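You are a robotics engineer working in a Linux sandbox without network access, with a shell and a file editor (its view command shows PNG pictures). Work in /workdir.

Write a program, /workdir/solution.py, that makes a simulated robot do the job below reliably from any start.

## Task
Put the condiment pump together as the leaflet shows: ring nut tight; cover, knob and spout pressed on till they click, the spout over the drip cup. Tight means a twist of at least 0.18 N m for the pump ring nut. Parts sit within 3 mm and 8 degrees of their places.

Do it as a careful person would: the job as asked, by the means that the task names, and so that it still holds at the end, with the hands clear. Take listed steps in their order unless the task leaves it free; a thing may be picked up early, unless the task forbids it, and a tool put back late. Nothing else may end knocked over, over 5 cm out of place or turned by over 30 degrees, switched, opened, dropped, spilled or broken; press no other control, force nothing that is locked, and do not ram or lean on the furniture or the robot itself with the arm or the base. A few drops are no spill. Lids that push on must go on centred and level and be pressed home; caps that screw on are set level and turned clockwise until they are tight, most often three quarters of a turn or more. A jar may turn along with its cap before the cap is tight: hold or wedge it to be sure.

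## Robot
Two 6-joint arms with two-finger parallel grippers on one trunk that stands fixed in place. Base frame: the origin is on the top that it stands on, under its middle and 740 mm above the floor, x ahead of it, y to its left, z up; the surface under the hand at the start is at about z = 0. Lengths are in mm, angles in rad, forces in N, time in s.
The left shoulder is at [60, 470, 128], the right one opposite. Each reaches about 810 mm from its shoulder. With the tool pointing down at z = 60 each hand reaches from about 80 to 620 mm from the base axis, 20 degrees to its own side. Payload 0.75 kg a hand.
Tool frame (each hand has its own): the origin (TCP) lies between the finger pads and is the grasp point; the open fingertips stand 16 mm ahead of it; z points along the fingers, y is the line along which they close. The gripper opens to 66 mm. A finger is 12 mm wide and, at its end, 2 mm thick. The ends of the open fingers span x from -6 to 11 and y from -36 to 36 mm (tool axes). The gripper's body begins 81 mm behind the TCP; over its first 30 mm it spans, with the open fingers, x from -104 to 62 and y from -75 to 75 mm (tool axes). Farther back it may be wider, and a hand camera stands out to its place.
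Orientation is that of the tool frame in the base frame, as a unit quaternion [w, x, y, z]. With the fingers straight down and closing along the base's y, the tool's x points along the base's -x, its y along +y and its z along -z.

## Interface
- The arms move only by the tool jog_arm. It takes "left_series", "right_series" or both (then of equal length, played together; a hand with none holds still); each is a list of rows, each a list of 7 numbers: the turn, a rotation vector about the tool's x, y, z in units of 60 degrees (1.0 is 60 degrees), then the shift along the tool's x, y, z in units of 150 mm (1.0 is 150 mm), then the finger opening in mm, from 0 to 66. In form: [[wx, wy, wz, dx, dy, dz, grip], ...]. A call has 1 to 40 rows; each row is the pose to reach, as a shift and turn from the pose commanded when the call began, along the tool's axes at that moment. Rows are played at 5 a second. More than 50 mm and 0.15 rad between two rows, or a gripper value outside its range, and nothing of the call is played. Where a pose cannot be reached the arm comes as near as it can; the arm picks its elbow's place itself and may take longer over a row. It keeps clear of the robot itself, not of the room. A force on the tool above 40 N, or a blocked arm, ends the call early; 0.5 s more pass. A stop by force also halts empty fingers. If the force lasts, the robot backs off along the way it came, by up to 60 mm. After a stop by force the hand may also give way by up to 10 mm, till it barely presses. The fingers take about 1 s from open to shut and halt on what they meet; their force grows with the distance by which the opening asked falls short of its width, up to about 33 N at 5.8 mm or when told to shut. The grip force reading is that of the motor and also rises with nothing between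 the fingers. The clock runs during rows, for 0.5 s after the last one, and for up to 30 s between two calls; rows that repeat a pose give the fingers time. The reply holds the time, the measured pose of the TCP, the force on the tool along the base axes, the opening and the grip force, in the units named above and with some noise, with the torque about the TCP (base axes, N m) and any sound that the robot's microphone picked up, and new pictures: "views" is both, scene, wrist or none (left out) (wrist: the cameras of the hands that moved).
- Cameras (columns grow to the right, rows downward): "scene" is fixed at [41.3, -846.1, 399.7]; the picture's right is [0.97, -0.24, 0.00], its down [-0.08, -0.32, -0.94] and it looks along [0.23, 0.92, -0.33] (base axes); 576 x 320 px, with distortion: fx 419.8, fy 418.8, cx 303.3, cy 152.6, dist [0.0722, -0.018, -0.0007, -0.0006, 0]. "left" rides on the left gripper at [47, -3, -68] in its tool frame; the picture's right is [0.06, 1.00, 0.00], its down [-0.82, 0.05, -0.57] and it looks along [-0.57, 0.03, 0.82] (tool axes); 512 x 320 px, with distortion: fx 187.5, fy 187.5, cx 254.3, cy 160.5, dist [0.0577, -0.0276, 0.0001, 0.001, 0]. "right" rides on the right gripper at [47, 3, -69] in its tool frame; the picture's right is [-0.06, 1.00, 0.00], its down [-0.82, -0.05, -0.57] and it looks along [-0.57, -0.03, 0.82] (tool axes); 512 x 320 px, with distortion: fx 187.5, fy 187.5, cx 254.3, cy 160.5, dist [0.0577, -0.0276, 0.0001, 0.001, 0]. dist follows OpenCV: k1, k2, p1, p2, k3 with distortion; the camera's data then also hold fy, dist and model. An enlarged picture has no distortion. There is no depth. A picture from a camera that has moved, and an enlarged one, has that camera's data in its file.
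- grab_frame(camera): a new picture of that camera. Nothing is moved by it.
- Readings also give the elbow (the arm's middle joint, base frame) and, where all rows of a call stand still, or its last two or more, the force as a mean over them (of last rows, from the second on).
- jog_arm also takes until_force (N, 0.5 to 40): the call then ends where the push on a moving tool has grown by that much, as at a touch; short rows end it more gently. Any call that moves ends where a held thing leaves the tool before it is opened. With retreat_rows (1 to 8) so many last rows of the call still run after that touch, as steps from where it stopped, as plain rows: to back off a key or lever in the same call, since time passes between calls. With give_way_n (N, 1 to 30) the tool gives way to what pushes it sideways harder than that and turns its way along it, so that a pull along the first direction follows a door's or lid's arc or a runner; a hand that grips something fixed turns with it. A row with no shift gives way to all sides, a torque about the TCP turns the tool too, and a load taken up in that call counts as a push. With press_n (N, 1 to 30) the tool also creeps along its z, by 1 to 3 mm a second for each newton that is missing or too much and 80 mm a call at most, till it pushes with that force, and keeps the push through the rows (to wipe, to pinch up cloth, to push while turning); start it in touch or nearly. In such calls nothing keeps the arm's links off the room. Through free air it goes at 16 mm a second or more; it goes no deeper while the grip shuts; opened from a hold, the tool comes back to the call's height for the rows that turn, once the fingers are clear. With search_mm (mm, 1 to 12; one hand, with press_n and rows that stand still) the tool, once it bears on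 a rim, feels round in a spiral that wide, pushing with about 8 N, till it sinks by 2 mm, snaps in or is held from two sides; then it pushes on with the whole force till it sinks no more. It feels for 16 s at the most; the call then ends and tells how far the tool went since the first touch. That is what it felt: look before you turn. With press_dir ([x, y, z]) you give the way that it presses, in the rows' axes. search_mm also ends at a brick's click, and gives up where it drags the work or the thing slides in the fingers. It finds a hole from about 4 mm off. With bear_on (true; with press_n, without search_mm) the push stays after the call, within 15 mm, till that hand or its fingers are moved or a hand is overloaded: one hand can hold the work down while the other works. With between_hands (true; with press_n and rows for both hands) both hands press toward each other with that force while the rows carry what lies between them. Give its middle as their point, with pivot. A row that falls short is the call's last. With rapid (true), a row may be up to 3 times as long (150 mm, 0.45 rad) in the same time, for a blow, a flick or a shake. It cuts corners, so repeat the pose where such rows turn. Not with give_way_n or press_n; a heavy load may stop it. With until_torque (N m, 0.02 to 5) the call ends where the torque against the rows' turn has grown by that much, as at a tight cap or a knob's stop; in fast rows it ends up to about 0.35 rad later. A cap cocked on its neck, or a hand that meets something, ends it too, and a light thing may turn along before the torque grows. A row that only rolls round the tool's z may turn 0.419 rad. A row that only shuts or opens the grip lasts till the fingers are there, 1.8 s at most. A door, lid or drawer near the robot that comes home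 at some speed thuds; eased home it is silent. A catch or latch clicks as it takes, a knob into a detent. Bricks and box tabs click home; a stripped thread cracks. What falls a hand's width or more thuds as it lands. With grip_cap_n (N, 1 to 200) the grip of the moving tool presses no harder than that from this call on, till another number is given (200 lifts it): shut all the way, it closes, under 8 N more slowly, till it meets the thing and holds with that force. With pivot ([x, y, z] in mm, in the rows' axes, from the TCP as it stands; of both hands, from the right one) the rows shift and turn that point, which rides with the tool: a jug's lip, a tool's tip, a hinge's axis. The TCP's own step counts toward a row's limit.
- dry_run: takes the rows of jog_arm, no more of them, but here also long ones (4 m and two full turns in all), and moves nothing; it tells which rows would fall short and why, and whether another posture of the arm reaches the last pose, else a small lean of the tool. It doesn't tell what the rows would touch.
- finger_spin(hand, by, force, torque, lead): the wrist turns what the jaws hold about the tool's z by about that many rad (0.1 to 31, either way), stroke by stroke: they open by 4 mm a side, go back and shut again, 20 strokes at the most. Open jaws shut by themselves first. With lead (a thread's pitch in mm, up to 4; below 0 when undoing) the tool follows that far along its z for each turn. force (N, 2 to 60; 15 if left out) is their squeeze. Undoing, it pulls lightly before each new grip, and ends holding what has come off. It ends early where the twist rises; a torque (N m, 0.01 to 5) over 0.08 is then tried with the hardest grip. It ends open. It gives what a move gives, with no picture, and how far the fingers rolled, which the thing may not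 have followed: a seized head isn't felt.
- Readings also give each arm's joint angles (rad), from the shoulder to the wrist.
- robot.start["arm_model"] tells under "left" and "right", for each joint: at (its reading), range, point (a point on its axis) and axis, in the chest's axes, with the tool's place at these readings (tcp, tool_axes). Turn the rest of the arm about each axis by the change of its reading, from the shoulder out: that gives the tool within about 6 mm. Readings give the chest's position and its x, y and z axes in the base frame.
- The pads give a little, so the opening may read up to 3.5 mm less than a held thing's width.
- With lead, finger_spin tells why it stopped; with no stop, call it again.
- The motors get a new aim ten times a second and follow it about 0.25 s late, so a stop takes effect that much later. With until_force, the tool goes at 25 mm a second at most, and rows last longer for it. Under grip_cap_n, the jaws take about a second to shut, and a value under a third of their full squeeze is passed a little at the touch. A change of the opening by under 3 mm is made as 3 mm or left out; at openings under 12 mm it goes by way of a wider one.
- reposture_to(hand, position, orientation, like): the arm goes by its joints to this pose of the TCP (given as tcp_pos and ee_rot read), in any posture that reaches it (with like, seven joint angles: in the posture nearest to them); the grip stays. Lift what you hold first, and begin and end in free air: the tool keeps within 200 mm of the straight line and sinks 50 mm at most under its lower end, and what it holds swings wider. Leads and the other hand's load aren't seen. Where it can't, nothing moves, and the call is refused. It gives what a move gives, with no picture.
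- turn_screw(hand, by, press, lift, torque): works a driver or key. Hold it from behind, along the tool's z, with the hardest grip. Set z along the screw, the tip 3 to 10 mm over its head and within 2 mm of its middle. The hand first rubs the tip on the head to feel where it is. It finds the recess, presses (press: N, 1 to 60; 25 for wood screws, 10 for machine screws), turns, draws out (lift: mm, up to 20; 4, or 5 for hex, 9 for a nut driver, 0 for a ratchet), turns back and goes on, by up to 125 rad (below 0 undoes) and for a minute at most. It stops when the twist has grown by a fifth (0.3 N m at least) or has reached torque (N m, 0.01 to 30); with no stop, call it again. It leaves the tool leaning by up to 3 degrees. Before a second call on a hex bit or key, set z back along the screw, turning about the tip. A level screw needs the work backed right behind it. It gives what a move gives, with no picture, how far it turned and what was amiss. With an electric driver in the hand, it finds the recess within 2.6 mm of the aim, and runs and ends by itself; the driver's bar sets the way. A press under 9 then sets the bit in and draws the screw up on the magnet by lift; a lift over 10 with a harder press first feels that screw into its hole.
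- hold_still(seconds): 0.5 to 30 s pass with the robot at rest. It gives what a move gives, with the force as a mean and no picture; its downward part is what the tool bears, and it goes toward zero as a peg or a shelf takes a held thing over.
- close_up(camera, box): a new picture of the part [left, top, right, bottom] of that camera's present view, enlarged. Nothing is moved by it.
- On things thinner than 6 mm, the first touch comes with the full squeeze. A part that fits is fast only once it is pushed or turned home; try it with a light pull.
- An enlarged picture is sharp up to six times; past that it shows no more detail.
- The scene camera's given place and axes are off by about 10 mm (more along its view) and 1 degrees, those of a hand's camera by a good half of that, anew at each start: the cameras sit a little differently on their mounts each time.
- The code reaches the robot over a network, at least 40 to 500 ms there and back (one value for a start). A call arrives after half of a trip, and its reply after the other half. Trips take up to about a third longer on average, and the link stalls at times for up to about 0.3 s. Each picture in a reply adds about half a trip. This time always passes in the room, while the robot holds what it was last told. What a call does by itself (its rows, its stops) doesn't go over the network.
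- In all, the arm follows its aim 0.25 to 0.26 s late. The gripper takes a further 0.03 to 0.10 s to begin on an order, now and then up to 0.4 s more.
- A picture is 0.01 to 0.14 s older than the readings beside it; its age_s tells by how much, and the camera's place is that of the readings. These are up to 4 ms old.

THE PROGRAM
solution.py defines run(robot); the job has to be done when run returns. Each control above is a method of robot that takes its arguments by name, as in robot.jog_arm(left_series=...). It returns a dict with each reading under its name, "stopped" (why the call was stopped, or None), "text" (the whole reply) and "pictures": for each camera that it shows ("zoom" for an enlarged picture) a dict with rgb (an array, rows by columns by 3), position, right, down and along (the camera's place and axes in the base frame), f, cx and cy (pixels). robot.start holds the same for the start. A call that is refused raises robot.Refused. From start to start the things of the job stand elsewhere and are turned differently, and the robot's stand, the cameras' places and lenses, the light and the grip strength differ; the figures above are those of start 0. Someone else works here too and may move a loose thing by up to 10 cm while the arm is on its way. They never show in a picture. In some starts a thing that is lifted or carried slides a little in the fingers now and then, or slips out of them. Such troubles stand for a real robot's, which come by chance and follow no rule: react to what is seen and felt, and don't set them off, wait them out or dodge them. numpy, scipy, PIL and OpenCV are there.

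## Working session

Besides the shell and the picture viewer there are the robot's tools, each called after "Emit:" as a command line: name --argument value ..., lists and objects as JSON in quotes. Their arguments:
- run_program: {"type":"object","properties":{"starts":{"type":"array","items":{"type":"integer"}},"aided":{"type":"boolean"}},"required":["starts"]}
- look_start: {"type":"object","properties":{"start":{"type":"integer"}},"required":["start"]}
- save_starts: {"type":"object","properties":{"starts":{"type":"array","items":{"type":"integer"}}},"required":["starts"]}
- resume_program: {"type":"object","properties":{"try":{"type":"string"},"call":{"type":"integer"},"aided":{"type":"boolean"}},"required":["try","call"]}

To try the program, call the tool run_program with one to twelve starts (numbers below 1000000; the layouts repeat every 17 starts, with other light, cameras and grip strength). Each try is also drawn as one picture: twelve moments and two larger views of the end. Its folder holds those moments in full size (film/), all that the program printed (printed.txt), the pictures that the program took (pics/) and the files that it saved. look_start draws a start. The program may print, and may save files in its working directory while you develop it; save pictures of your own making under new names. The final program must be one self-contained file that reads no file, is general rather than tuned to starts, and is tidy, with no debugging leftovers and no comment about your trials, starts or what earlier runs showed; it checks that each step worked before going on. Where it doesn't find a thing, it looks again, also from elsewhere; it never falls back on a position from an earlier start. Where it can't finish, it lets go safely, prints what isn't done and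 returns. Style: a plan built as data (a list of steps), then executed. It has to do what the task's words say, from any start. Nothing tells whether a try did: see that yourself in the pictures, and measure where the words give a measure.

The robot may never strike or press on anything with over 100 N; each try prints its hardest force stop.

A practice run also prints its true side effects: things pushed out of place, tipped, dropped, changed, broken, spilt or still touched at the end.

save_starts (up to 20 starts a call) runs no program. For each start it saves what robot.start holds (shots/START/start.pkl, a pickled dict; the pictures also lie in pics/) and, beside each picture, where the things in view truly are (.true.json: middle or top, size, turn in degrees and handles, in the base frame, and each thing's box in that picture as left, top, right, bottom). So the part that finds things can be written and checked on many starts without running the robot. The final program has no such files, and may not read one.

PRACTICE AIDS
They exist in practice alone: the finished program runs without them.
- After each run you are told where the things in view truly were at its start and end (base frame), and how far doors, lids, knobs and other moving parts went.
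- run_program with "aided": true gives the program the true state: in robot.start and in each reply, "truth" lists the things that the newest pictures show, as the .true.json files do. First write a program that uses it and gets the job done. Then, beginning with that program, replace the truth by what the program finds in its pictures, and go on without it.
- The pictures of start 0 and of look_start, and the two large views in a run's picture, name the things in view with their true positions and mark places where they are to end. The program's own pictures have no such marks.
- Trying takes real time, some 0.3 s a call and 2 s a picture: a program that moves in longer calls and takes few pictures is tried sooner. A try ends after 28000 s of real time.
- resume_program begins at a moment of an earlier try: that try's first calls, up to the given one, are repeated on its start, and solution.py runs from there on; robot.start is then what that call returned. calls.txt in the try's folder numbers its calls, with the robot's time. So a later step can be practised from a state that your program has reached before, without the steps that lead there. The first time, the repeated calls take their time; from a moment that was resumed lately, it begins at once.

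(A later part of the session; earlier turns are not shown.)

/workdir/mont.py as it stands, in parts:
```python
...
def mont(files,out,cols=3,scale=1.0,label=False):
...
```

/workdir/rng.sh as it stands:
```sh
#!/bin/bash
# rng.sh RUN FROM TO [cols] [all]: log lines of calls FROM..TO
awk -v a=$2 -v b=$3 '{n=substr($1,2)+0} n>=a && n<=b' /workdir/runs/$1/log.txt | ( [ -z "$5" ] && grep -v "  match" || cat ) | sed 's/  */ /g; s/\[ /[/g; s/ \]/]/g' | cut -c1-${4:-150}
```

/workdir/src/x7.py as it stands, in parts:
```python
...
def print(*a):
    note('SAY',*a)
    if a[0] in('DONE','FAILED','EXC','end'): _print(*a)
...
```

Emit:
run_program --starts '[0,1,9,10,3,8,11,12]' --aided true

```text
start 0: the program ran to its end; ended at 1888 s after 923 calls; force stops 6, the hardest at 48 N; side effects: none; picture: runs/041_start0/film.png
truly, at the start (base frame, mm): pump jar middle [285.0, 31.0, 56.0], turned -115.0 degrees; pump barrel middle [390.0, 241.0, 62.0], turned -124.0 degrees; pump spring middle [372.0, 428.0, 32.0], turned 150.0 degrees; pump plunger middle [382.0, -220.0, 49.0], turned 90.0 degrees; portion collar middle [315.0, -286.0, 12.0], turned 153.0 degrees; drip cup middle [414.0, -305.0, 19.0], turned 70.0 degrees; pump cover middle [249.0, 284.0, 20.0], turned -107.0 degrees; pump ring nut middle [204.0, -225.0, 17.0], turned 57.0 degrees; pump knob middle [237.0, -356.0, 18.0], turned -2.0 degrees; pump spout middle [344.0, -369.0, 30.0], turned -110.0 degrees; condiment pump leaflet middle [597.0, 10.0, 133.0], turned -90.0 degrees; green drying tray middle [327.0, -295.0, 8.0], turned -90.0 degrees; blue drying tray middle [327.0, 315.0, 15.0], turned -90.0 degrees
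truly, at the end (base frame, mm): pump jar middle [285.0, 31.0, 56.0], turned -114.0 degrees; pump barrel middle [317.0, 16.0, 90.0], turned 137.0 degrees; valve ball middle [317.0, 16.0, 42.0], turned 39.0 degrees; pump spring middle [317.0, 15.0, 82.0], turned -177.0 degrees; pump plunger middle [317.0, 17.0, 154.0], turned 111.0 degrees; portion collar middle [317.0, 17.0, 160.0], turned 61.0 degrees; drip cup middle [414.0, -305.0, 19.0], turned 70.0 degrees; pump cover middle [317.0, 17.0, 121.0], turned -115.0 degrees; pump ring nut middle [317.0, 17.0, 140.0], turned -89.0 degrees; pump knob middle [317.0, 17.0, 203.0], turned -118.0 degrees; pump spout middle [344.0, -369.0, 30.0], turned -110.0 degrees; blue drying tray middle [327.0, 315.0, 15.0], turned -90.0 degrees; green drying tray middle [327.0, -295.0, 8.0], turned -90.0 degrees
FAILED giving up on the knob
end 923 1176

start 1: the program ran to its end; ended at 1710 s after 876 calls; force stops 0; side effects: none; picture: runs/041_start1/film.png
truly, at the start (base frame, mm): pump jar middle [339.0, -60.0, 56.0], turned -120.0 degrees; pump barrel middle [330.0, 333.0, 62.0], turned -90.0 degrees; valve ball middle [137.0, 137.0, 7.0], turned -12.0 degrees; pump spring middle [408.0, 247.0, 32.0], turned 83.0 degrees; pump plunger middle [382.0, -270.0, 49.0], turned 90.0 degrees; portion collar middle [279.0, -418.0, 12.0], turned -29.0 degrees; drip cup middle [429.0, -393.0, 19.0], turned 11.0 degrees; pump cover middle [221.0, 206.0, 20.0], turned -1.0 degrees; pump ring nut middle [274.0, -275.0, 17.0], turned 120.0 degrees; pump knob middle [184.0, -341.0, 18.0], turned 35.0 degrees; pump spout middle [399.0, -490.0, 15.0], turned -99.0 degrees; green drying tray middle [327.0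, -345.0, 8.0], turned -90.0 degrees; blue drying tray middle [327.0, 265.0, 15.0], turned -90.0 degrees
truly, at the end (base frame, mm): pump jar middle [339.0, -60.0, 56.0], turned -120.0 degrees; pump barrel middle [370.0, -78.0, 89.0], turned -57.0 degrees; pump spring middle [371.0, -78.0, 81.0], turned 126.0 degrees; pump plunger middle [370.0, -77.0, 153.0], turned 122.0 degrees; portion collar middle [370.0, -77.0, 159.0], turned -135.0 degrees; drip cup middle [284.0, -28.0, 27.0], turned 90.0 degrees; pump cover middle [370.0, -77.0, 120.0], turned -120.0 degrees; pump ring nut middle [370.0, -77.0, 139.0], turned -11.0 degrees; pump knob middle [370.0, -77.0, 202.0], turned -51.0 degrees; pump spout middle [309.0, -41.0, 145.0], turned -122.0 degrees; green drying tray middle [327.0, -345.0, 8.0], turned -90.0 degrees; blue drying tray middle [327.0, 265.0, 15.0], turned -90.0 degrees
DONE
end 876 1077

start 9: the program ran to its end; ended at 1830 s after 927 calls; force stops 1, the hardest at 45 N; side effects: none; picture: runs/041_start9/film.png
truly, at the start (base frame, mm): pump jar middle [307.0, -53.0, 56.0], turned -112.0 degrees; pump barrel middle [321.0, 337.0, 62.0], turned -25.0 degrees; valve ball middle [144.0, 177.0, 7.0], turned 59.0 degrees; pump spring middle [371.0, 188.0, 32.0], turned 22.0 degrees; pump plunger middle [382.0, -270.0, 49.0], turned 90.0 degrees; portion collar middle [434.0, -398.0, 12.0], turned -107.0 degrees; drip cup middle [462.0, -348.0, 19.0], turned -4.0 degrees; pump cover middle [249.0, 229.0, 20.0], turned 2.0 degrees; pump ring nut middle [212.0, -248.0, 17.0], turned -139.0 degrees; pump knob middle [180.0, -335.0, 18.0], turned 86.0 degrees; pump spout middle [442.0, -473.0, 12.0], turned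 156.0 degrees; blue drying tray middle [327.0, 265.0, 15.0], turned -90.0 degrees; green drying tray middle [327.0, -345.0, 8.0], turned -90.0 degrees
truly, at the end (base frame, mm): pump jar middle [307.0, -54.0, 56.0], turned -112.0 degrees; pump barrel middle [339.0, -68.0, 89.0], turned -46.0 degrees; pump plunger middle [339.0, -67.0, 153.0], turned 166.0 degrees; portion collar middle [339.0, -67.0, 159.0], turned -131.0 degrees; drip cup middle [246.0, -29.0, 27.0], turned 97.0 degrees; pump cover middle [339.0, -67.0, 120.0], turned -112.0 degrees; pump ring nut middle [339.0, -67.0, 139.0], turned -178.0 degrees; pump knob middle [339.0, -67.0, 202.0], turned 13.0 degrees; pump spout middle [274.0, -39.0, 145.0], turned -116.0 degrees; green drying tray middle [327.0, -345.0, 8.0], turned -90.0 degrees; blue drying tray middle [327.0, 265.0, 15.0], turned -90.0 degrees
DONE
end 927 1124

start 10: the program ran to its end; ended at 2610 s after 1103 calls; force stops 6, the hardest at 48 N; side effects: none; picture: runs/041_start10/film.png
truly, at the start (base frame, mm): pump jar middle [367.0, 7.0, 56.0], turned -78.0 degrees; pump barrel middle [417.0, 416.0, 62.0], turned 34.0 degrees; valve ball middle [175.0, 177.0, 19.0], turned -142.0 degrees; pump spring middle [462.0, 363.0, 32.0], turned -99.0 degrees; pump plunger middle [382.0, -220.0, 49.0], turned 90.0 degrees; portion collar middle [290.0, -391.0, 12.0], turned -46.0 degrees; drip cup middle [322.0, -305.0, 19.0], turned 90.0 degrees; pump cover middle [272.0, 265.0, 20.0], turned -55.0 degrees; pump ring nut middle [74.0, -182.0, 13.0], turned 127.0 degrees; pump knob middle [180.0, -341.0, 18.0], turned -117.0 degrees; pump spout middle [384.0, -455.0, 9.0], turned 54.0 degrees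; green drying tray middle [327.0, -295.0, 8.0], turned -90.0 degrees; condiment pump leaflet middle [597.0, 10.0, 133.0], turned -90.0 degrees; blue drying tray middle [327.0, 315.0, 15.0], turned -90.0 degrees
truly, at the end (base frame, mm): pump jar middle [366.0, 8.0, 56.0], turned -77.0 degrees; pump barrel middle [401.0, 14.0, 89.0], turned -46.0 degrees; pump spring middle [402.0, 13.0, 81.0], turned 169.0 degrees; portion collar middle [401.0, 15.0, 159.0], turned -165.0 degrees; drip cup middle [322.0, -305.0, 19.0], turned 90.0 degrees; pump cover middle [400.0, 15.0, 120.0], turned -77.0 degrees; pump ring nut middle [400.0, 15.0, 138.0], turned 58.0 degrees; pump knob middle [401.0, 15.0, 202.0], turned 97.0 degrees; pump spout middle [384.0, -455.0, 9.0], turned 54.0 degrees; blue drying tray middle [327.0, 315.0, 15.0], turned -90.0 degrees; green drying tray middle [327.0, -295.0, 8.0], turned -90.0 degrees
FAILED giving up on the knob
end 1103 1508

start 3: the program ran to its end; ended at 1803 s after 861 calls; force stops 0; side effects: none; picture: runs/041_start3/film.png
truly, at the start (base frame, mm): pump jar middle [360.0, -45.0, 56.0], turned -94.0 degrees; pump barrel middle [320.0, 426.0, 62.0], turned -69.0 degrees; pump spring middle [448.0, 299.0, 32.0], turned 1.0 degrees; pump plunger middle [382.0, -220.0, 49.0], turned 90.0 degrees; portion collar middle [441.0, -329.0, 12.0], turned -97.0 degrees; drip cup middle [447.0, -249.0, 19.0], turned -143.0 degrees; pump cover middle [272.0, 265.0, 20.0], turned -55.0 degrees; pump ring nut middle [201.0, -201.0, 17.0], turned -54.0 degrees; pump knob middle [76.0, -294.0, 14.0], turned 113.0 degrees; pump spout middle [344.0, -369.0, 30.0], turned -110.0 degrees; green drying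 tray middle [327.0, -295.0, 8.0], turned -90.0 degrees; blue drying tray middle [327.0, 315.0, 15.0], turned -90.0 degrees
truly, at the end (base frame, mm): pump jar middle [360.0, -46.0, 56.0], turned -94.0 degrees; pump barrel middle [395.0, -49.0, 89.0], turned -178.0 degrees; valve ball middle [395.0, -49.0, 41.0], turned -167.0 degrees; pump spring middle [395.0, -49.0, 81.0], turned -169.0 degrees; pump plunger middle [395.0, -48.0, 153.0], turned 117.0 degrees; portion collar middle [395.0, -48.0, 159.0], turned -157.0 degrees; drip cup middle [295.0, -42.0, 27.0], turned -87.0 degrees; pump cover middle [395.0, -48.0, 120.0], turned -94.0 degrees; pump ring nut middle [395.0, -48.0, 139.0], turned -145.0 degrees; pump knob middle [395.0, -48.0, 202.0], turned 20.0 degrees; pump spout middle [324.0, -43.0, 145.0], turned -95.0 degrees; blue drying tray middle [327.0, 315.0, 15.0], turned -90.0 degrees; green drying tray middle [327.0, -295.0, 8.0], turned -90.0 degrees
DONE
end 861 1125

start 8: the program ran to its end; ended at 2027 s after 1022 calls; force stops 2, the hardest at 43 N; side effects: none; picture: runs/041_start8/film.png
truly, at the start (base frame, mm): pump jar middle [296.0, 6.0, 56.0], turned -74.0 degrees; pump barrel middle [318.0, 424.0, 62.0], turned -139.0 degrees; valve ball middle [236.0, 429.0, 11.0], turned -74.0 degrees; pump spring middle [430.0, 318.0, 32.0], turned -50.0 degrees; pump plunger middle [382.0, -220.0, 49.0], turned 90.0 degrees; portion collar middle [312.0, -220.0, 12.0], turned 90.0 degrees; drip cup middle [360.0, -280.0, 19.0], turned 48.0 degrees; pump cover middle [237.0, 270.0, 20.0], turned -27.0 degrees; pump ring nut middle [247.0, -242.0, 17.0], turned -91.0 degrees; pump knob middle [181.0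, -337.0, 18.0], turned 21.0 degrees; pump spout middle [391.0, -432.0, 15.0], turned -150.0 degrees; green drying tray middle [327.0, -295.0, 8.0], turned -90.0 degrees; condiment pump leaflet middle [597.0, 10.0, 133.0], turned -90.0 degrees; blue drying tray middle [327.0, 315.0, 15.0], turned -90.0 degrees
truly, at the end (base frame, mm): pump jar middle [296.0, 7.0, 56.0], turned -74.0 degrees; pump barrel middle [331.0, 16.0, 89.0], turned 143.0 degrees; valve ball middle [331.0, 16.0, 41.0], turned 95.0 degrees; pump spring middle [331.0, 15.0, 81.0], turned 9.0 degrees; portion collar middle [331.0, 16.0, 159.0], turned -42.0 degrees; drip cup middle [234.0, -12.0, 27.0], turned -27.0 degrees; pump cover middle [330.0, 16.0, 120.0], turned -75.0 degrees; pump ring nut middle [330.0, 16.0, 139.0], turned 130.0 degrees; pump knob middle [330.0, 15.0, 202.0], turned -77.0 degrees; pump spout middle [262.0, -1.0, 145.0], turned -77.0 degrees; green drying tray middle [327.0, -295.0, 8.0], turned -90.0 degrees; blue drying tray middle [327.0, 315.0, 15.0], turned -90.0 degrees
DONE
end 1022 1252

start 11: the program ran to its end; ended at 24 s after 11 calls; force stops 0; side effects: none; picture: runs/041_start11/film.png
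truly, at the start (base frame, mm): pump jar middle [331.0, 58.0, 56.0], turned -99.0 degrees; pump barrel middle [358.0, 394.0, 62.0], turned -67.0 degrees; pump spring middle [441.0, 400.0, 32.0], turned 179.0 degrees; pump plunger middle [382.0, -220.0, 49.0], turned 90.0 degrees; portion collar middle [434.0, -336.0, 12.0], turned -176.0 degrees; drip cup middle [443.0, -271.0, 19.0], turned -82.0 degrees; pump cover middle [251.0, 264.0, 20.0], turned -113.0 degrees; pump ring nut middle [235.0, -185.0, 17.0], turned -148.0 degrees; pump knob middle [214.0, -292.0, 18.0], turned 54.0 degrees; pump spout middle [344.0, -369.0, 30.0], turned -110.0 degrees; condiment pump leaflet middle [597.0, 10.0, 133.0], turned -90.0 degrees; green drying tray middle [327.0, -295.0, 8.0], turned -90.0 degrees; blue drying tray middle [327.0, 315.0, 15.0], turned -90.0 degrees
truly, at the end (base frame, mm): pump jar middle [331.0, 58.0, 56.0], turned -99.0 degrees; pump barrel middle [358.0, 394.0, 62.0], turned -67.0 degrees; valve ball middle [175.0, 320.0, 11.0], turned 91.0 degrees; pump spring middle [441.0, 400.0, 32.0], turned 179.0 degrees; pump plunger middle [382.0, -220.0, 49.0], turned 90.0 degrees; portion collar middle [434.0, -336.0, 12.0], turned -176.0 degrees; drip cup middle [443.0, -271.0, 19.0], turned -82.0 degrees; pump cover middle [251.0, 264.0, 20.0], turned -113.0 degrees; pump ring nut middle [235.0, -185.0, 17.0], turned -148.0 degrees; pump knob middle [214.0, -292.0, 18.0], turned 54.0 degrees; pump spout middle [344.0, -369.0, 30.0], turned -110.0 degrees; blue drying tray middle [327.0, 315.0, 15.0], turned -90.0 degrees; green drying tray middle [327.0, -295.0, 8.0], turned -90.0 degrees; condiment pump leaflet middle [597.0, 10.0, 133.0], turned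 -90.0 degrees
EXC Trouble('the blue tray is not to be seen')
end 11 10

start 12: the program ran to its end; ended at 2289 s after 1019 calls; force stops 1, the hardest at 46 N; side effects: none; picture: runs/041_start12/film.png
truly, at the start (base frame, mm): pump jar middle [336.0, 46.0, 56.0], turned -109.0 degrees; pump barrel middle [430.0, 425.0, 62.0], turned 170.0 degrees; pump spring middle [444.0, 288.0, 32.0], turned 96.0 degrees; pump plunger middle [382.0, -170.0, 49.0], turned 90.0 degrees; portion collar middle [421.0, -325.0, 12.0], turned 138.0 degrees; drip cup middle [448.0, -164.0, 19.0], turned -67.0 degrees; pump cover middle [272.0, 315.0, 20.0], turned -55.0 degrees; pump ring nut middle [237.0, -170.0, 17.0], turned -90.0 degrees; pump knob middle [199.0, -236.0, 18.0], turned -4.0 degrees; pump spout middle [346.0, -320.0, 32.0], turned -110.0 degrees; green drying tray middle [327.0, -245.0, 8.0], turned -90.0 degrees; condiment pump leaflet middle [597.0, 60.0, 133.0], turned -90.0 degrees; blue drying tray middle [327.0, 365.0, 15.0], turned -90.0 degrees
truly, at the end (base frame, mm): pump jar middle [336.0, 46.0, 56.0], turned -109.0 degrees; pump barrel middle [369.0, 34.0, 89.0], turned 90.0 degrees; pump spring middle [369.0, 35.0, 81.0], turned 78.0 degrees; pump plunger middle [369.0, 34.0, 153.0], turned 78.0 degrees; portion collar middle [369.0, 34.0, 159.0], turned 57.0 degrees; drip cup middle [275.0, 67.0, 27.0], turned 48.0 degrees; pump cover middle [369.0, 35.0, 120.0], turned -109.0 degrees; pump ring nut middle [369.0, 35.0, 139.0], turned 138.0 degrees; pump knob middle [369.0, 34.0, 202.0], turned -103.0 degrees; pump spout middle [303.0, 59.0, 145.0], turned -111.0 degrees; blue drying tray middle [327.0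, 365.0, 15.0], turned -90.0 degrees; green drying tray middle [327.0, -246.0, 8.0], turned -90.0 degrees
DONE
end 1019 1315
```

```bash
cd /workdir; cat > sum.sh <<'E'
#!/bin/bash
# sum.sh RUN: troubles and sounds per start
for d in $(ls -d /workdir/runs/$1_start* | sort -V); do echo "== ${d##*_}: $(grep -E "SOUND|STEP" $d/log.txt | sed -E "s/\[[0-9]+\] STEP (...).*/\1/; s/ SOUND \['heard: /:/; s/'\]//; s/\[([0-9]+)\]/\1/" | tr '\n' ' ')"
grep -E "SAY|WHERE|RECOVER FAILED|Traceback|Error" $d/log.txt | grep -vE "SAY (end|DONE)" | sed -E 's/  */ /g; s/was stopped: stopped in row [0-9]+ \(\w+ hand\)//; s/\(the readings.*//; s/command < //g; s/ < carry_out//; s/^\[[0-9]+\] WHERE/    @/' | cut -c1-110 | head -${2:-14}; done
E
chmod +x sum.sh; ./sum.sh 041 10
```

```text
== start0: cov 193:snap bar bal 294:thud spr plu nut tig col kno 711:pop 741:snap 758:pop 775:snap 776:snap 794:pop 813:snap 831:pop 849:snap 872:pop 896:snap 913:pop 
[714] SAY knob: the right arm : the force on the tool passed its limit at 44 N 
    @ push < press < press_top < press_on
[761] SAY knob: the left arm : the force on the tool passed its limit at 43 N 
    @ push < press < press_top < press_on
[797] SAY knob: the left arm : the force on the tool passed its limit at 48 N 
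    @ push < press < press_top < press_on
[833] SAY knob: the left arm : the force on the tool passed its limit at 40 N 
    @ push < press < press_top < press_on
[875] SAY knob: the left arm : the force on the tool passed its limit at 43 N 
    @ push < press < press_top < press_on
== start1: cov 200:snap bar bal 305:thud spr plu nut tig col kno 733:snap cup spo 865:snap 
[605] SAY collar: the right arm does not get through
    @ travel < visit < revisit < fetch < bring < set_in
== start3: cov 210:snap bar bal spr plu nut tig col kno 741:snap cup spo 851:snap 
== start8: cov 185:snap bar bal 295:thud spr plu nut tig col kno 740:pop 778:snap 803:pop 821:snap 845:snap cup spo 1011:snap 
[406] SAY nut: the nut has moved
    @ approach < seize < pick_up < fetch < bring < set_in
[743] SAY knob: the right arm : the force on the tool passed its limit at 42 N 
    @ push < press < press_top < press_on
[805] SAY knob: the left arm : the force on the tool passed its limit at 43 N 
    @ push < press < press_top < press_on
[935] SAY spout: the right arm : the held thing left the tool; the commanded pose is now the measured one
    @ follow < follow < line < pick_up < fetch < bring < push_on
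== start9: cov 199:snap bar bal 301:thud spr plu nut tig col kno 715:pop 747:snap 772:snap cup spo 915:snap 
[718] SAY knob: the right arm : the force on the tool passed its limit at 45 N 
    @ push < press < press_top < press_on
== start10: cov 205:snap bar bal 315:thud spr plu nut tig col kno 809:pop 836:snap, snap 865:pop 897:snap 921:pop 948:snap 978:pop 1000:snap 1029:pop 1062:snap 1093:pop 
[810] SAY knob: the left arm : the force on the tool passed its limit at 41 N 
    @ push < press < press_top < press_on
[867] SAY knob: the left arm : the force on the tool passed its limit at 41 N 
    @ push < press < press_top < press_on
[924] SAY knob: the left arm : the force on the tool passed its limit at 48 N 
    @ push < press < press_top < press_on
[980] SAY knob: the left arm : the force on the tool passed its limit at 43 N 
    @ push < press < press_top < press_on
[1032] SAY knob: the left arm : the force on the tool passed its limit at 48 N 
    @ push < press < press_top < press_on
== start11: 
[11] Traceback (most recent call last):
[11] SAY EXC Trouble('the blue tray is not to be seen')
== start12: cov 206:snap bar bal 303:thud spr plu nut tig col kno 780:pop 810:snap, snap 841:pop 842:snap 843:pop cup 869:snap spo 1007:snap 
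[783] SAY knob: the right arm : the force on the tool passed its limit at 46 N 
    @ push < press < press_top < press_on
```

```bash
cd /workdir; ./rng.sh 041_start9 712 718 140 | grep -v STOPT; echo; ./rng.sh 041_start9 768 773 140; echo; ./rng.sh 041_start0 708 713 140; echo;  ./rng.sh 041_start1 730 734 140; echo; ./rng.sh 041_start10 806 809 140; for s in 0 1 3 8 9 10 12; do sed -n '/STEP cover/,/STEP barrel/p' runs/041_start$s/log.txt | grep push | awk '{printf "%s", $6=="" ? "" : "."} END{printf " "}'; done
```

```text
[712] line r to [335.1 -73.7 229.7] err [-0.36 0.68 2.35] rot [-0.13 0.19 -0.18] F [-1.5 -3.3 -1.2] gap 12.20 Tz -0.13
[713] push r [-0. -0. -8.] tcp [336.82 -77.48 230.11] F [-0.61 0.1 13.56] T [0.18 0.09 0.] lag [-4. 27. 30. -14. 0. -7.]
[714] push r [-0. -0. -12.] tcp [335.43 -78.63 229.51] F [-2.35 2.89 18.26] T [0.4 0.05 -0.01] lag [-21. 38. 36. -21. 14. -9.]
[715] SOUND ['heard: pop']
[715] push r [-0. -0. -16.] tcp [333.65 -78.98 229.71] F [4.17 11.8 26.82] T [0.19 0.26 -0.01] lag [-25. 46. 42. -25. 23. -9.]
[716] push r [-0. -0. -20.] tcp [331.45 -79.63 229.73] F [2.26 9.93 29.24] T [0.61 0.03 -0.1] lag [-23. 49. 52. -27. 21. -9.]
[717] push r [-0. -0. -24.] tcp [329.45 -80.26 229.95] F [1.99 9.21 31.98] T [0.75 -0.02 -0.01] lag [-22. 56. 59. -19. 28. -12.]
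[718] STOPPED jog_arm stopped in row 4 (right hand): the force on the tool passed its limit at 45 N (the readings are from after the stop); 
[718] SAY knob: the right arm was stopped: stopped in row 4 (right hand): the force on the tool passed its limit at 45 N (the readings are f
[718] WHERE command < command < push < press < press_top < press_on < carry_out

[768] line r to [334.7 -64.4 237.3] err [0.33 -0.2 -0.08] rot [0.1 0.04 -0.12] F [-0.1 0.8 1.1] gap 12.20 Tz 0.00
[770] line r to [333.7 -63.9 233.7] err [1.51 0.13 0.15] rot [0.1 -0.18 0.19] F [2.2 2. 1.3] gap 12.20 Tz -0.04
[771] push r [-0. -0. -8.] tcp [335.35 -65.74 232.91] F [1.81 3.55 14.09] T [0.18 -0.03 0.] lag [1. 38. 20. -11. 17. 2.]
[772] SOUND ['heard: snap']
[772] push r [-0. -0. -12.] tcp [334.56 -67.51 231.93] F [2.16 4.74 19.76] T [0.11 0.15 0.02] lag [-2. 42. 33. -16. 15. -5.]
[773] push r [0. 0. 0.] tcp [334.55 -66.68 232.93] F [0.38 0.86 0.11] T [0.17 -0.05 -0.02] lag [3. 9. 8. -6. 4. -0.]

[708] line r to [314.8 7.9 228.1] err [0.94 0.67 3.3] rot [-0.31 0.62 0.09] F [6.1 9.2 6.8] gap 12.10 Tz 0.03
[709] push r [-0. -0. -8.] tcp [316.8 4.09 229.57] F [-1.82 -0.99 14.76] T [0.2 0.16 0.] lag [-5. 32. 39. -18. -6. -2.]
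[710] push r [-0. -0. -12.] tcp [314.98 1.94 229.24] F [-0.61 4.05 21.39] T [0.35 0.26 0.02] lag [-17. 42. 47. -32. 8. -2.]
[711] SOUND ['heard: pop']
[711] push r [-0. -0. -16.] tcp [312.44 0.5 229.37] F [1.18 9.65 26.22] T [0.41 0.26 -0.03] lag [-26. 54. 49. -27. 26. -12.]
[712] push r [-0. -0. -20.] tcp [309.87 -2.65 229.82] F [-0.75 6.34 28.65] T [0.64 0.17 -0.07] lag [-22. 61. 59. -32. 25. -10.]
[713] push r [-0. -0. -24.] tcp [306.94 -6.62 230.41] F [1.9 10.11 35.8] T [0.66 0.19 -0.02] lag [-22. 68. 67. -25. 29. -11.]

[731] line r to [376.2 -84.9 231.4] err [0.59 -0.35 3.53] rot [-0.4 0.2 -0.11] F [4.4 3.4 3.7] gap 12.00 Tz 0.03
[732] push r [-0. -0. -8.] tcp [378.75 -89.42 230.75] F [-3.04 -2.85 9.] T [0.26 -0.03 -0.04] lag [2. 32. 10. -9. 9. 0.]
[733] SOUND ['heard: snap']
[733] push r [-0. -0. -12.] tcp [378.54 -91.18 229.3] F [-3.5 -1.74 17.05] T [0.41 0.09 0.] lag [-6. 40. 24. -23. 11. -2.]
[734] push r [0. 0. 0.] tcp [377.32 -90.07 230.41] F [-1.23 -0.67 -0.32] T [0.08 -0.03 -0.02] lag [2. 5. 3. -4. -5. 1.]

[806] push l [-0. -0. -8.] tcp [405.3 26.29 230.87] F [-5.38 5.03 9.64] T [-0.13 0.02 -0.01] lag [-3. 46. 16. 19. 7. -5.]
[807] push l [-0. -0. -12.] tcp [403.64 28.67 230.53] F [-0.12 -3.01 22.54] T [-0.09 0.19 -0.03] lag [10. 58. 34. 28. 13. 5.]
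[808] push l [-0. -0. -16.] tcp [400.46 30.24 230.14] F [1.29 -6.23 25.11] T [-0.2 0.05 0.03] lag [16. 70. 32. 30. 30. 5.]
[809] SOUND ['heard: pop']
[809] push l [-0. -0. -20.] tcp [398.28 32.49 230.54] F [5.2 -10.08 31.11] T [-0.51 0.02 0.09] lag [13. 73. 50. 29. 30. 15.]
..... ...... ..... ..... ..... ..... ..... 
```

```bash
cd /workdir; for s in 0 1 3 8 9 10 12; do sed -n '/STEP cover/,/STEP barrel/p' runs/041_start$s/log.txt | grep -B1 -A1 SOUND | grep push | sed -E 's/  */ /g; s/\[ /[/g; s/.*push (.) \[-0. -0. ([-0-9]*).*F (\[[^]]*\]).*/\1 \2 \3/' | tr '\n' ' '; echo; done; grep match runs/041_start11/log.txt | cut -c1-120; rm -f v/a.png; python - <<'E'
import glob,mont
mont.mont(sorted(glob.glob('runs/041_start11/pics/*left.png'))[1:3]+sorted(glob.glob('runs/041_start11/ov/*'))[:1],'v/a.png',3)
E
./rng.sh 041_start1 598 605 230 | grep -E "STOPTEXT" | head -2 | cut -c1-420; grep STOPTEXT runs/041_start1/log.txt | head -1 | cut -c100-700
```

```text
l -12 [-2.27 -2.58 18.34] l -16 [-4.71 -0.26 22.48] 
r -16 [5.89 7.95 19.11] r -20 [8.56 11.12 23.38] 
r -12 [5.91 8.6 18.22] r -16 [5.2 8.19 19.22] 
l -12 [1.28 -4.72 15.88] l -16 [1.32 -6.34 19.29] 
r -12 [1.15 3.63 15.22] r -16 [3.98 7.47 18.86] 
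l -12 [-4.39 0.71 14.5 ] l -16 [-0.31 -4.3 22.19] 
l -12 [-1.07 -0.63 14.79] l -16 [2.19 -4.42 18.88] 
[3]   match 1 l blue tray q 0.33 n 200 tw [96.87 61.88 25.2   1.83 -5.23 -2.31] chi 4.10 t 0.27
[5]   match 2 l blue tray q 0.31 n 200 tw [78.06 60.49 25.08  3.06 -6.69 -1.21] chi 3.72 t 0.14
[7]   match 3 l blue tray q 0.29 n 200 tw [ 68.01 102.91  46.75   3.27  -7.55  -1.34] chi 5.43 t 0.13
[9]   match 4 l blue tray q 0.35 n 200 tw [105.01 124.34  29.33   1.87  -4.07  -3.38] chi 6.47 t 0.14
[11]   match 5 l blue tray q 0.30 n 200 tw [64.88 74.16 28.94  5.08 -4.68 -6.  ] chi 4.43 t 0.12
[603] STOPTEXT ["right hand out of reach, approached as far as the arm can: row 16 (row 16: the arm would meet the robot's body; short by 4.0 mm and 0.017 rad)", "right joints allow a turn about the tool's z of: [2.618, 0.0]"] fro
[604] STOPTEXT ["right hand out of reach, approached as far as the arm can: row 5 (row 5: the arm would meet the robot's body; short by 7.0 mm and 0.035 rad)", "right joints allow a turn about the tool's z of: [3.142, 0.0]"] from 
 would meet the robot's body; short by 4.0 mm and 0.017 rad)", "right joints allow a turn about the tool's z of: [2.618, 0.0]"] from [ 0.9  -0.79  0.65  0.    1.76 -0.23] to [ 0.46 -1.95  2.3  -0.16  1.13  0.89] at [ 1.41 -2.15  1.21 -0.53  1.8   0.57] own 57.73
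```

View /workdir/v/a.png

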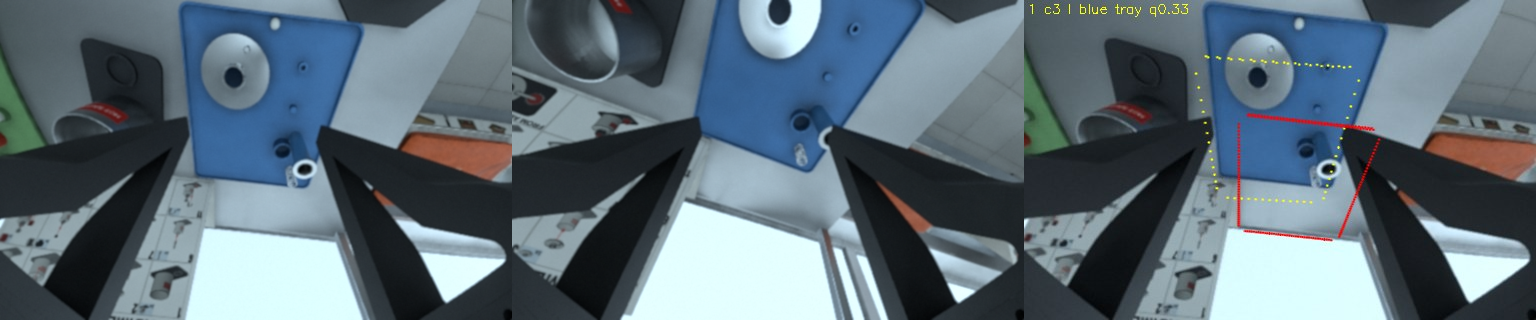

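```bash
cd /workdir; python - <<'E'
import glob,numpy as np,cv2
np.set_printoptions(precision=2,suppress=True,linewidth=200)
def ch(p): 
    p=p.reshape(-1,3).astype(float); p=p[(p.max(1)<245)&(p.max(1)>25)]; return np.median(p/p.mean(1,keepdims=True),0)
for f in sorted(glob.glob('shots/*/pics/*left.png')+glob.glob('shots/*/pics/*right.png'))[:40:3]+sorted(glob.glob('runs/041_start11/pics/*left.png'))[:2]:
    im=cv2.imread(f)[...,::-1]
    fing=np.vstack([im[150:190,20:120].reshape(-1,3),im[160:200,400:490].reshape(-1,3)])
    print(f[:34],'all',ch(im),'finger',ch(fing),np.median(fing,0))
im=cv2.imread(sorted(glob.glob('runs/041_start11/pics/*left.png'))[1])[...,::-1]
print('ball',im[22,275],'table',im[200,260],im[60,400],'tray',im[100,320],im[40,330],'base',im[55,100])
E
sed -n 15,37p src/p2_vision.py; sed -n 46,62p src/p2_vision.py
```

```text
shots/0/pics/000_left.png all [1.01 1.   0.99] finger [1.   1.   0.99] [64. 64. 64.]
shots/1/pics/000_right.png all [0.94 1.01 1.04] finger [0.92 1.02 1.05] [26. 29. 30.]
shots/11/pics/000_left.png all [0.87 1.02 1.1 ] finger [0.85 1.02 1.12] [42. 53. 59.]
shots/12/pics/000_right.png all [1.   1.01 0.99] finger [1.   1.01 0.99] [31. 31. 30.]
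shots/14/pics/000_left.png all [1.03 1.   0.96] finger [1.03 1.   0.97] [62. 60. 57.]
shots/15/pics/000_right.png all [1.06 1.   0.93] finger [1.06 1.   0.93] [38. 35. 32.]
shots/2/pics/000_left.png all [0.96 1.01 1.02] finger [0.94 1.01 1.02] [43. 47. 50.]
shots/3/pics/000_right.png all [0.99 1.   1.01] finger [0.99 1.   1.01] [34. 35. 35.]
shots/5/pics/000_left.png all [1.03 1.   0.96] finger [1.02 1.01 0.97] [40. 39. 39.]
shots/6/pics/000_right.png all [1.03 1.   0.96] finger [1.04 1.   0.96] [91. 88. 85.]
shots/8/pics/000_left.png all [1.   1.01 0.98] finger [0.98 1.01 1.  ] [41. 42. 43.]
shots/9/pics/000_right.png all [1. 1. 1.] finger [1. 1. 1.] [33. 33. 33.]
runs/041_start11/pics/000_left.png all [0.87 1.02 1.1 ] finger [0.85 1.02 1.12] [42. 53. 59.]
runs/041_start11/pics/004_left.png all [0.87 1.02 1.1 ] finger [0.86 1.02 1.12] [32. 38. 42.]
ball [167 191 198] table [165 189 202] [139 159 170] tray [ 64 111 163] [ 63 111 164] base [33 40 46]

class Picture:
    """A picture with its lens, and the edges in it."""
    DIRECTIONS = 8

    def __init__(self, data):
        self.rgb = data["rgb"]
        self.size = np.array(self.rgb.shape[1::-1])
        self.focal = np.array([data["f"], data.get("fy", data["f"])])
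        self.middle = np.array([data["cx"], data["cy"]])
        self.distortion = data.get("dist")
        self.maps = {}

    def project(self, points):
        """Pixels of points that are given in the camera's axes."""
        flat = points[..., :2] / np.maximum(points[..., 2:], 1)
        if self.distortion is not None:
            k1, k2, p1, p2, _ = self.distortion
            square = np.minimum((flat ** 2).sum(-1, keepdims=True), 2.8)
            mixed = 2 * flat @ (p2, p1)
            flat = flat * (1 + k1 * square + k2 * square ** 2 + mixed[..., None]) + square * (p2, p1)
        return flat * self.focal + self.middle

    @cached_property
    def smooth(self):
        return cv2.GaussianBlur(self.rgb.astype(np.float32), (0, 0), 1.0)

    @cached_property
    def gradients(self):
        return [cv2.Sobel(self.smooth, -1, *order, scale=1 / 8) for order in ((1, 0), (0, 1))]

    @cached_property
    def faint(self):
        """Edge strength that just stands out from the grain."""
        return max(2.0, 2.2 * float(np.quantile(norm(self.gradients[0][::3, ::3], axis=-1), 0.4)))

    @staticmethod
    def strength(dx, dy, nx, ny):
        across, along = dx * nx + dy * ny, dy * nx - dx * ny
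        size = [np.sqrt(np.einsum("...i,...i", part, part)) for part in (across, along)]
```

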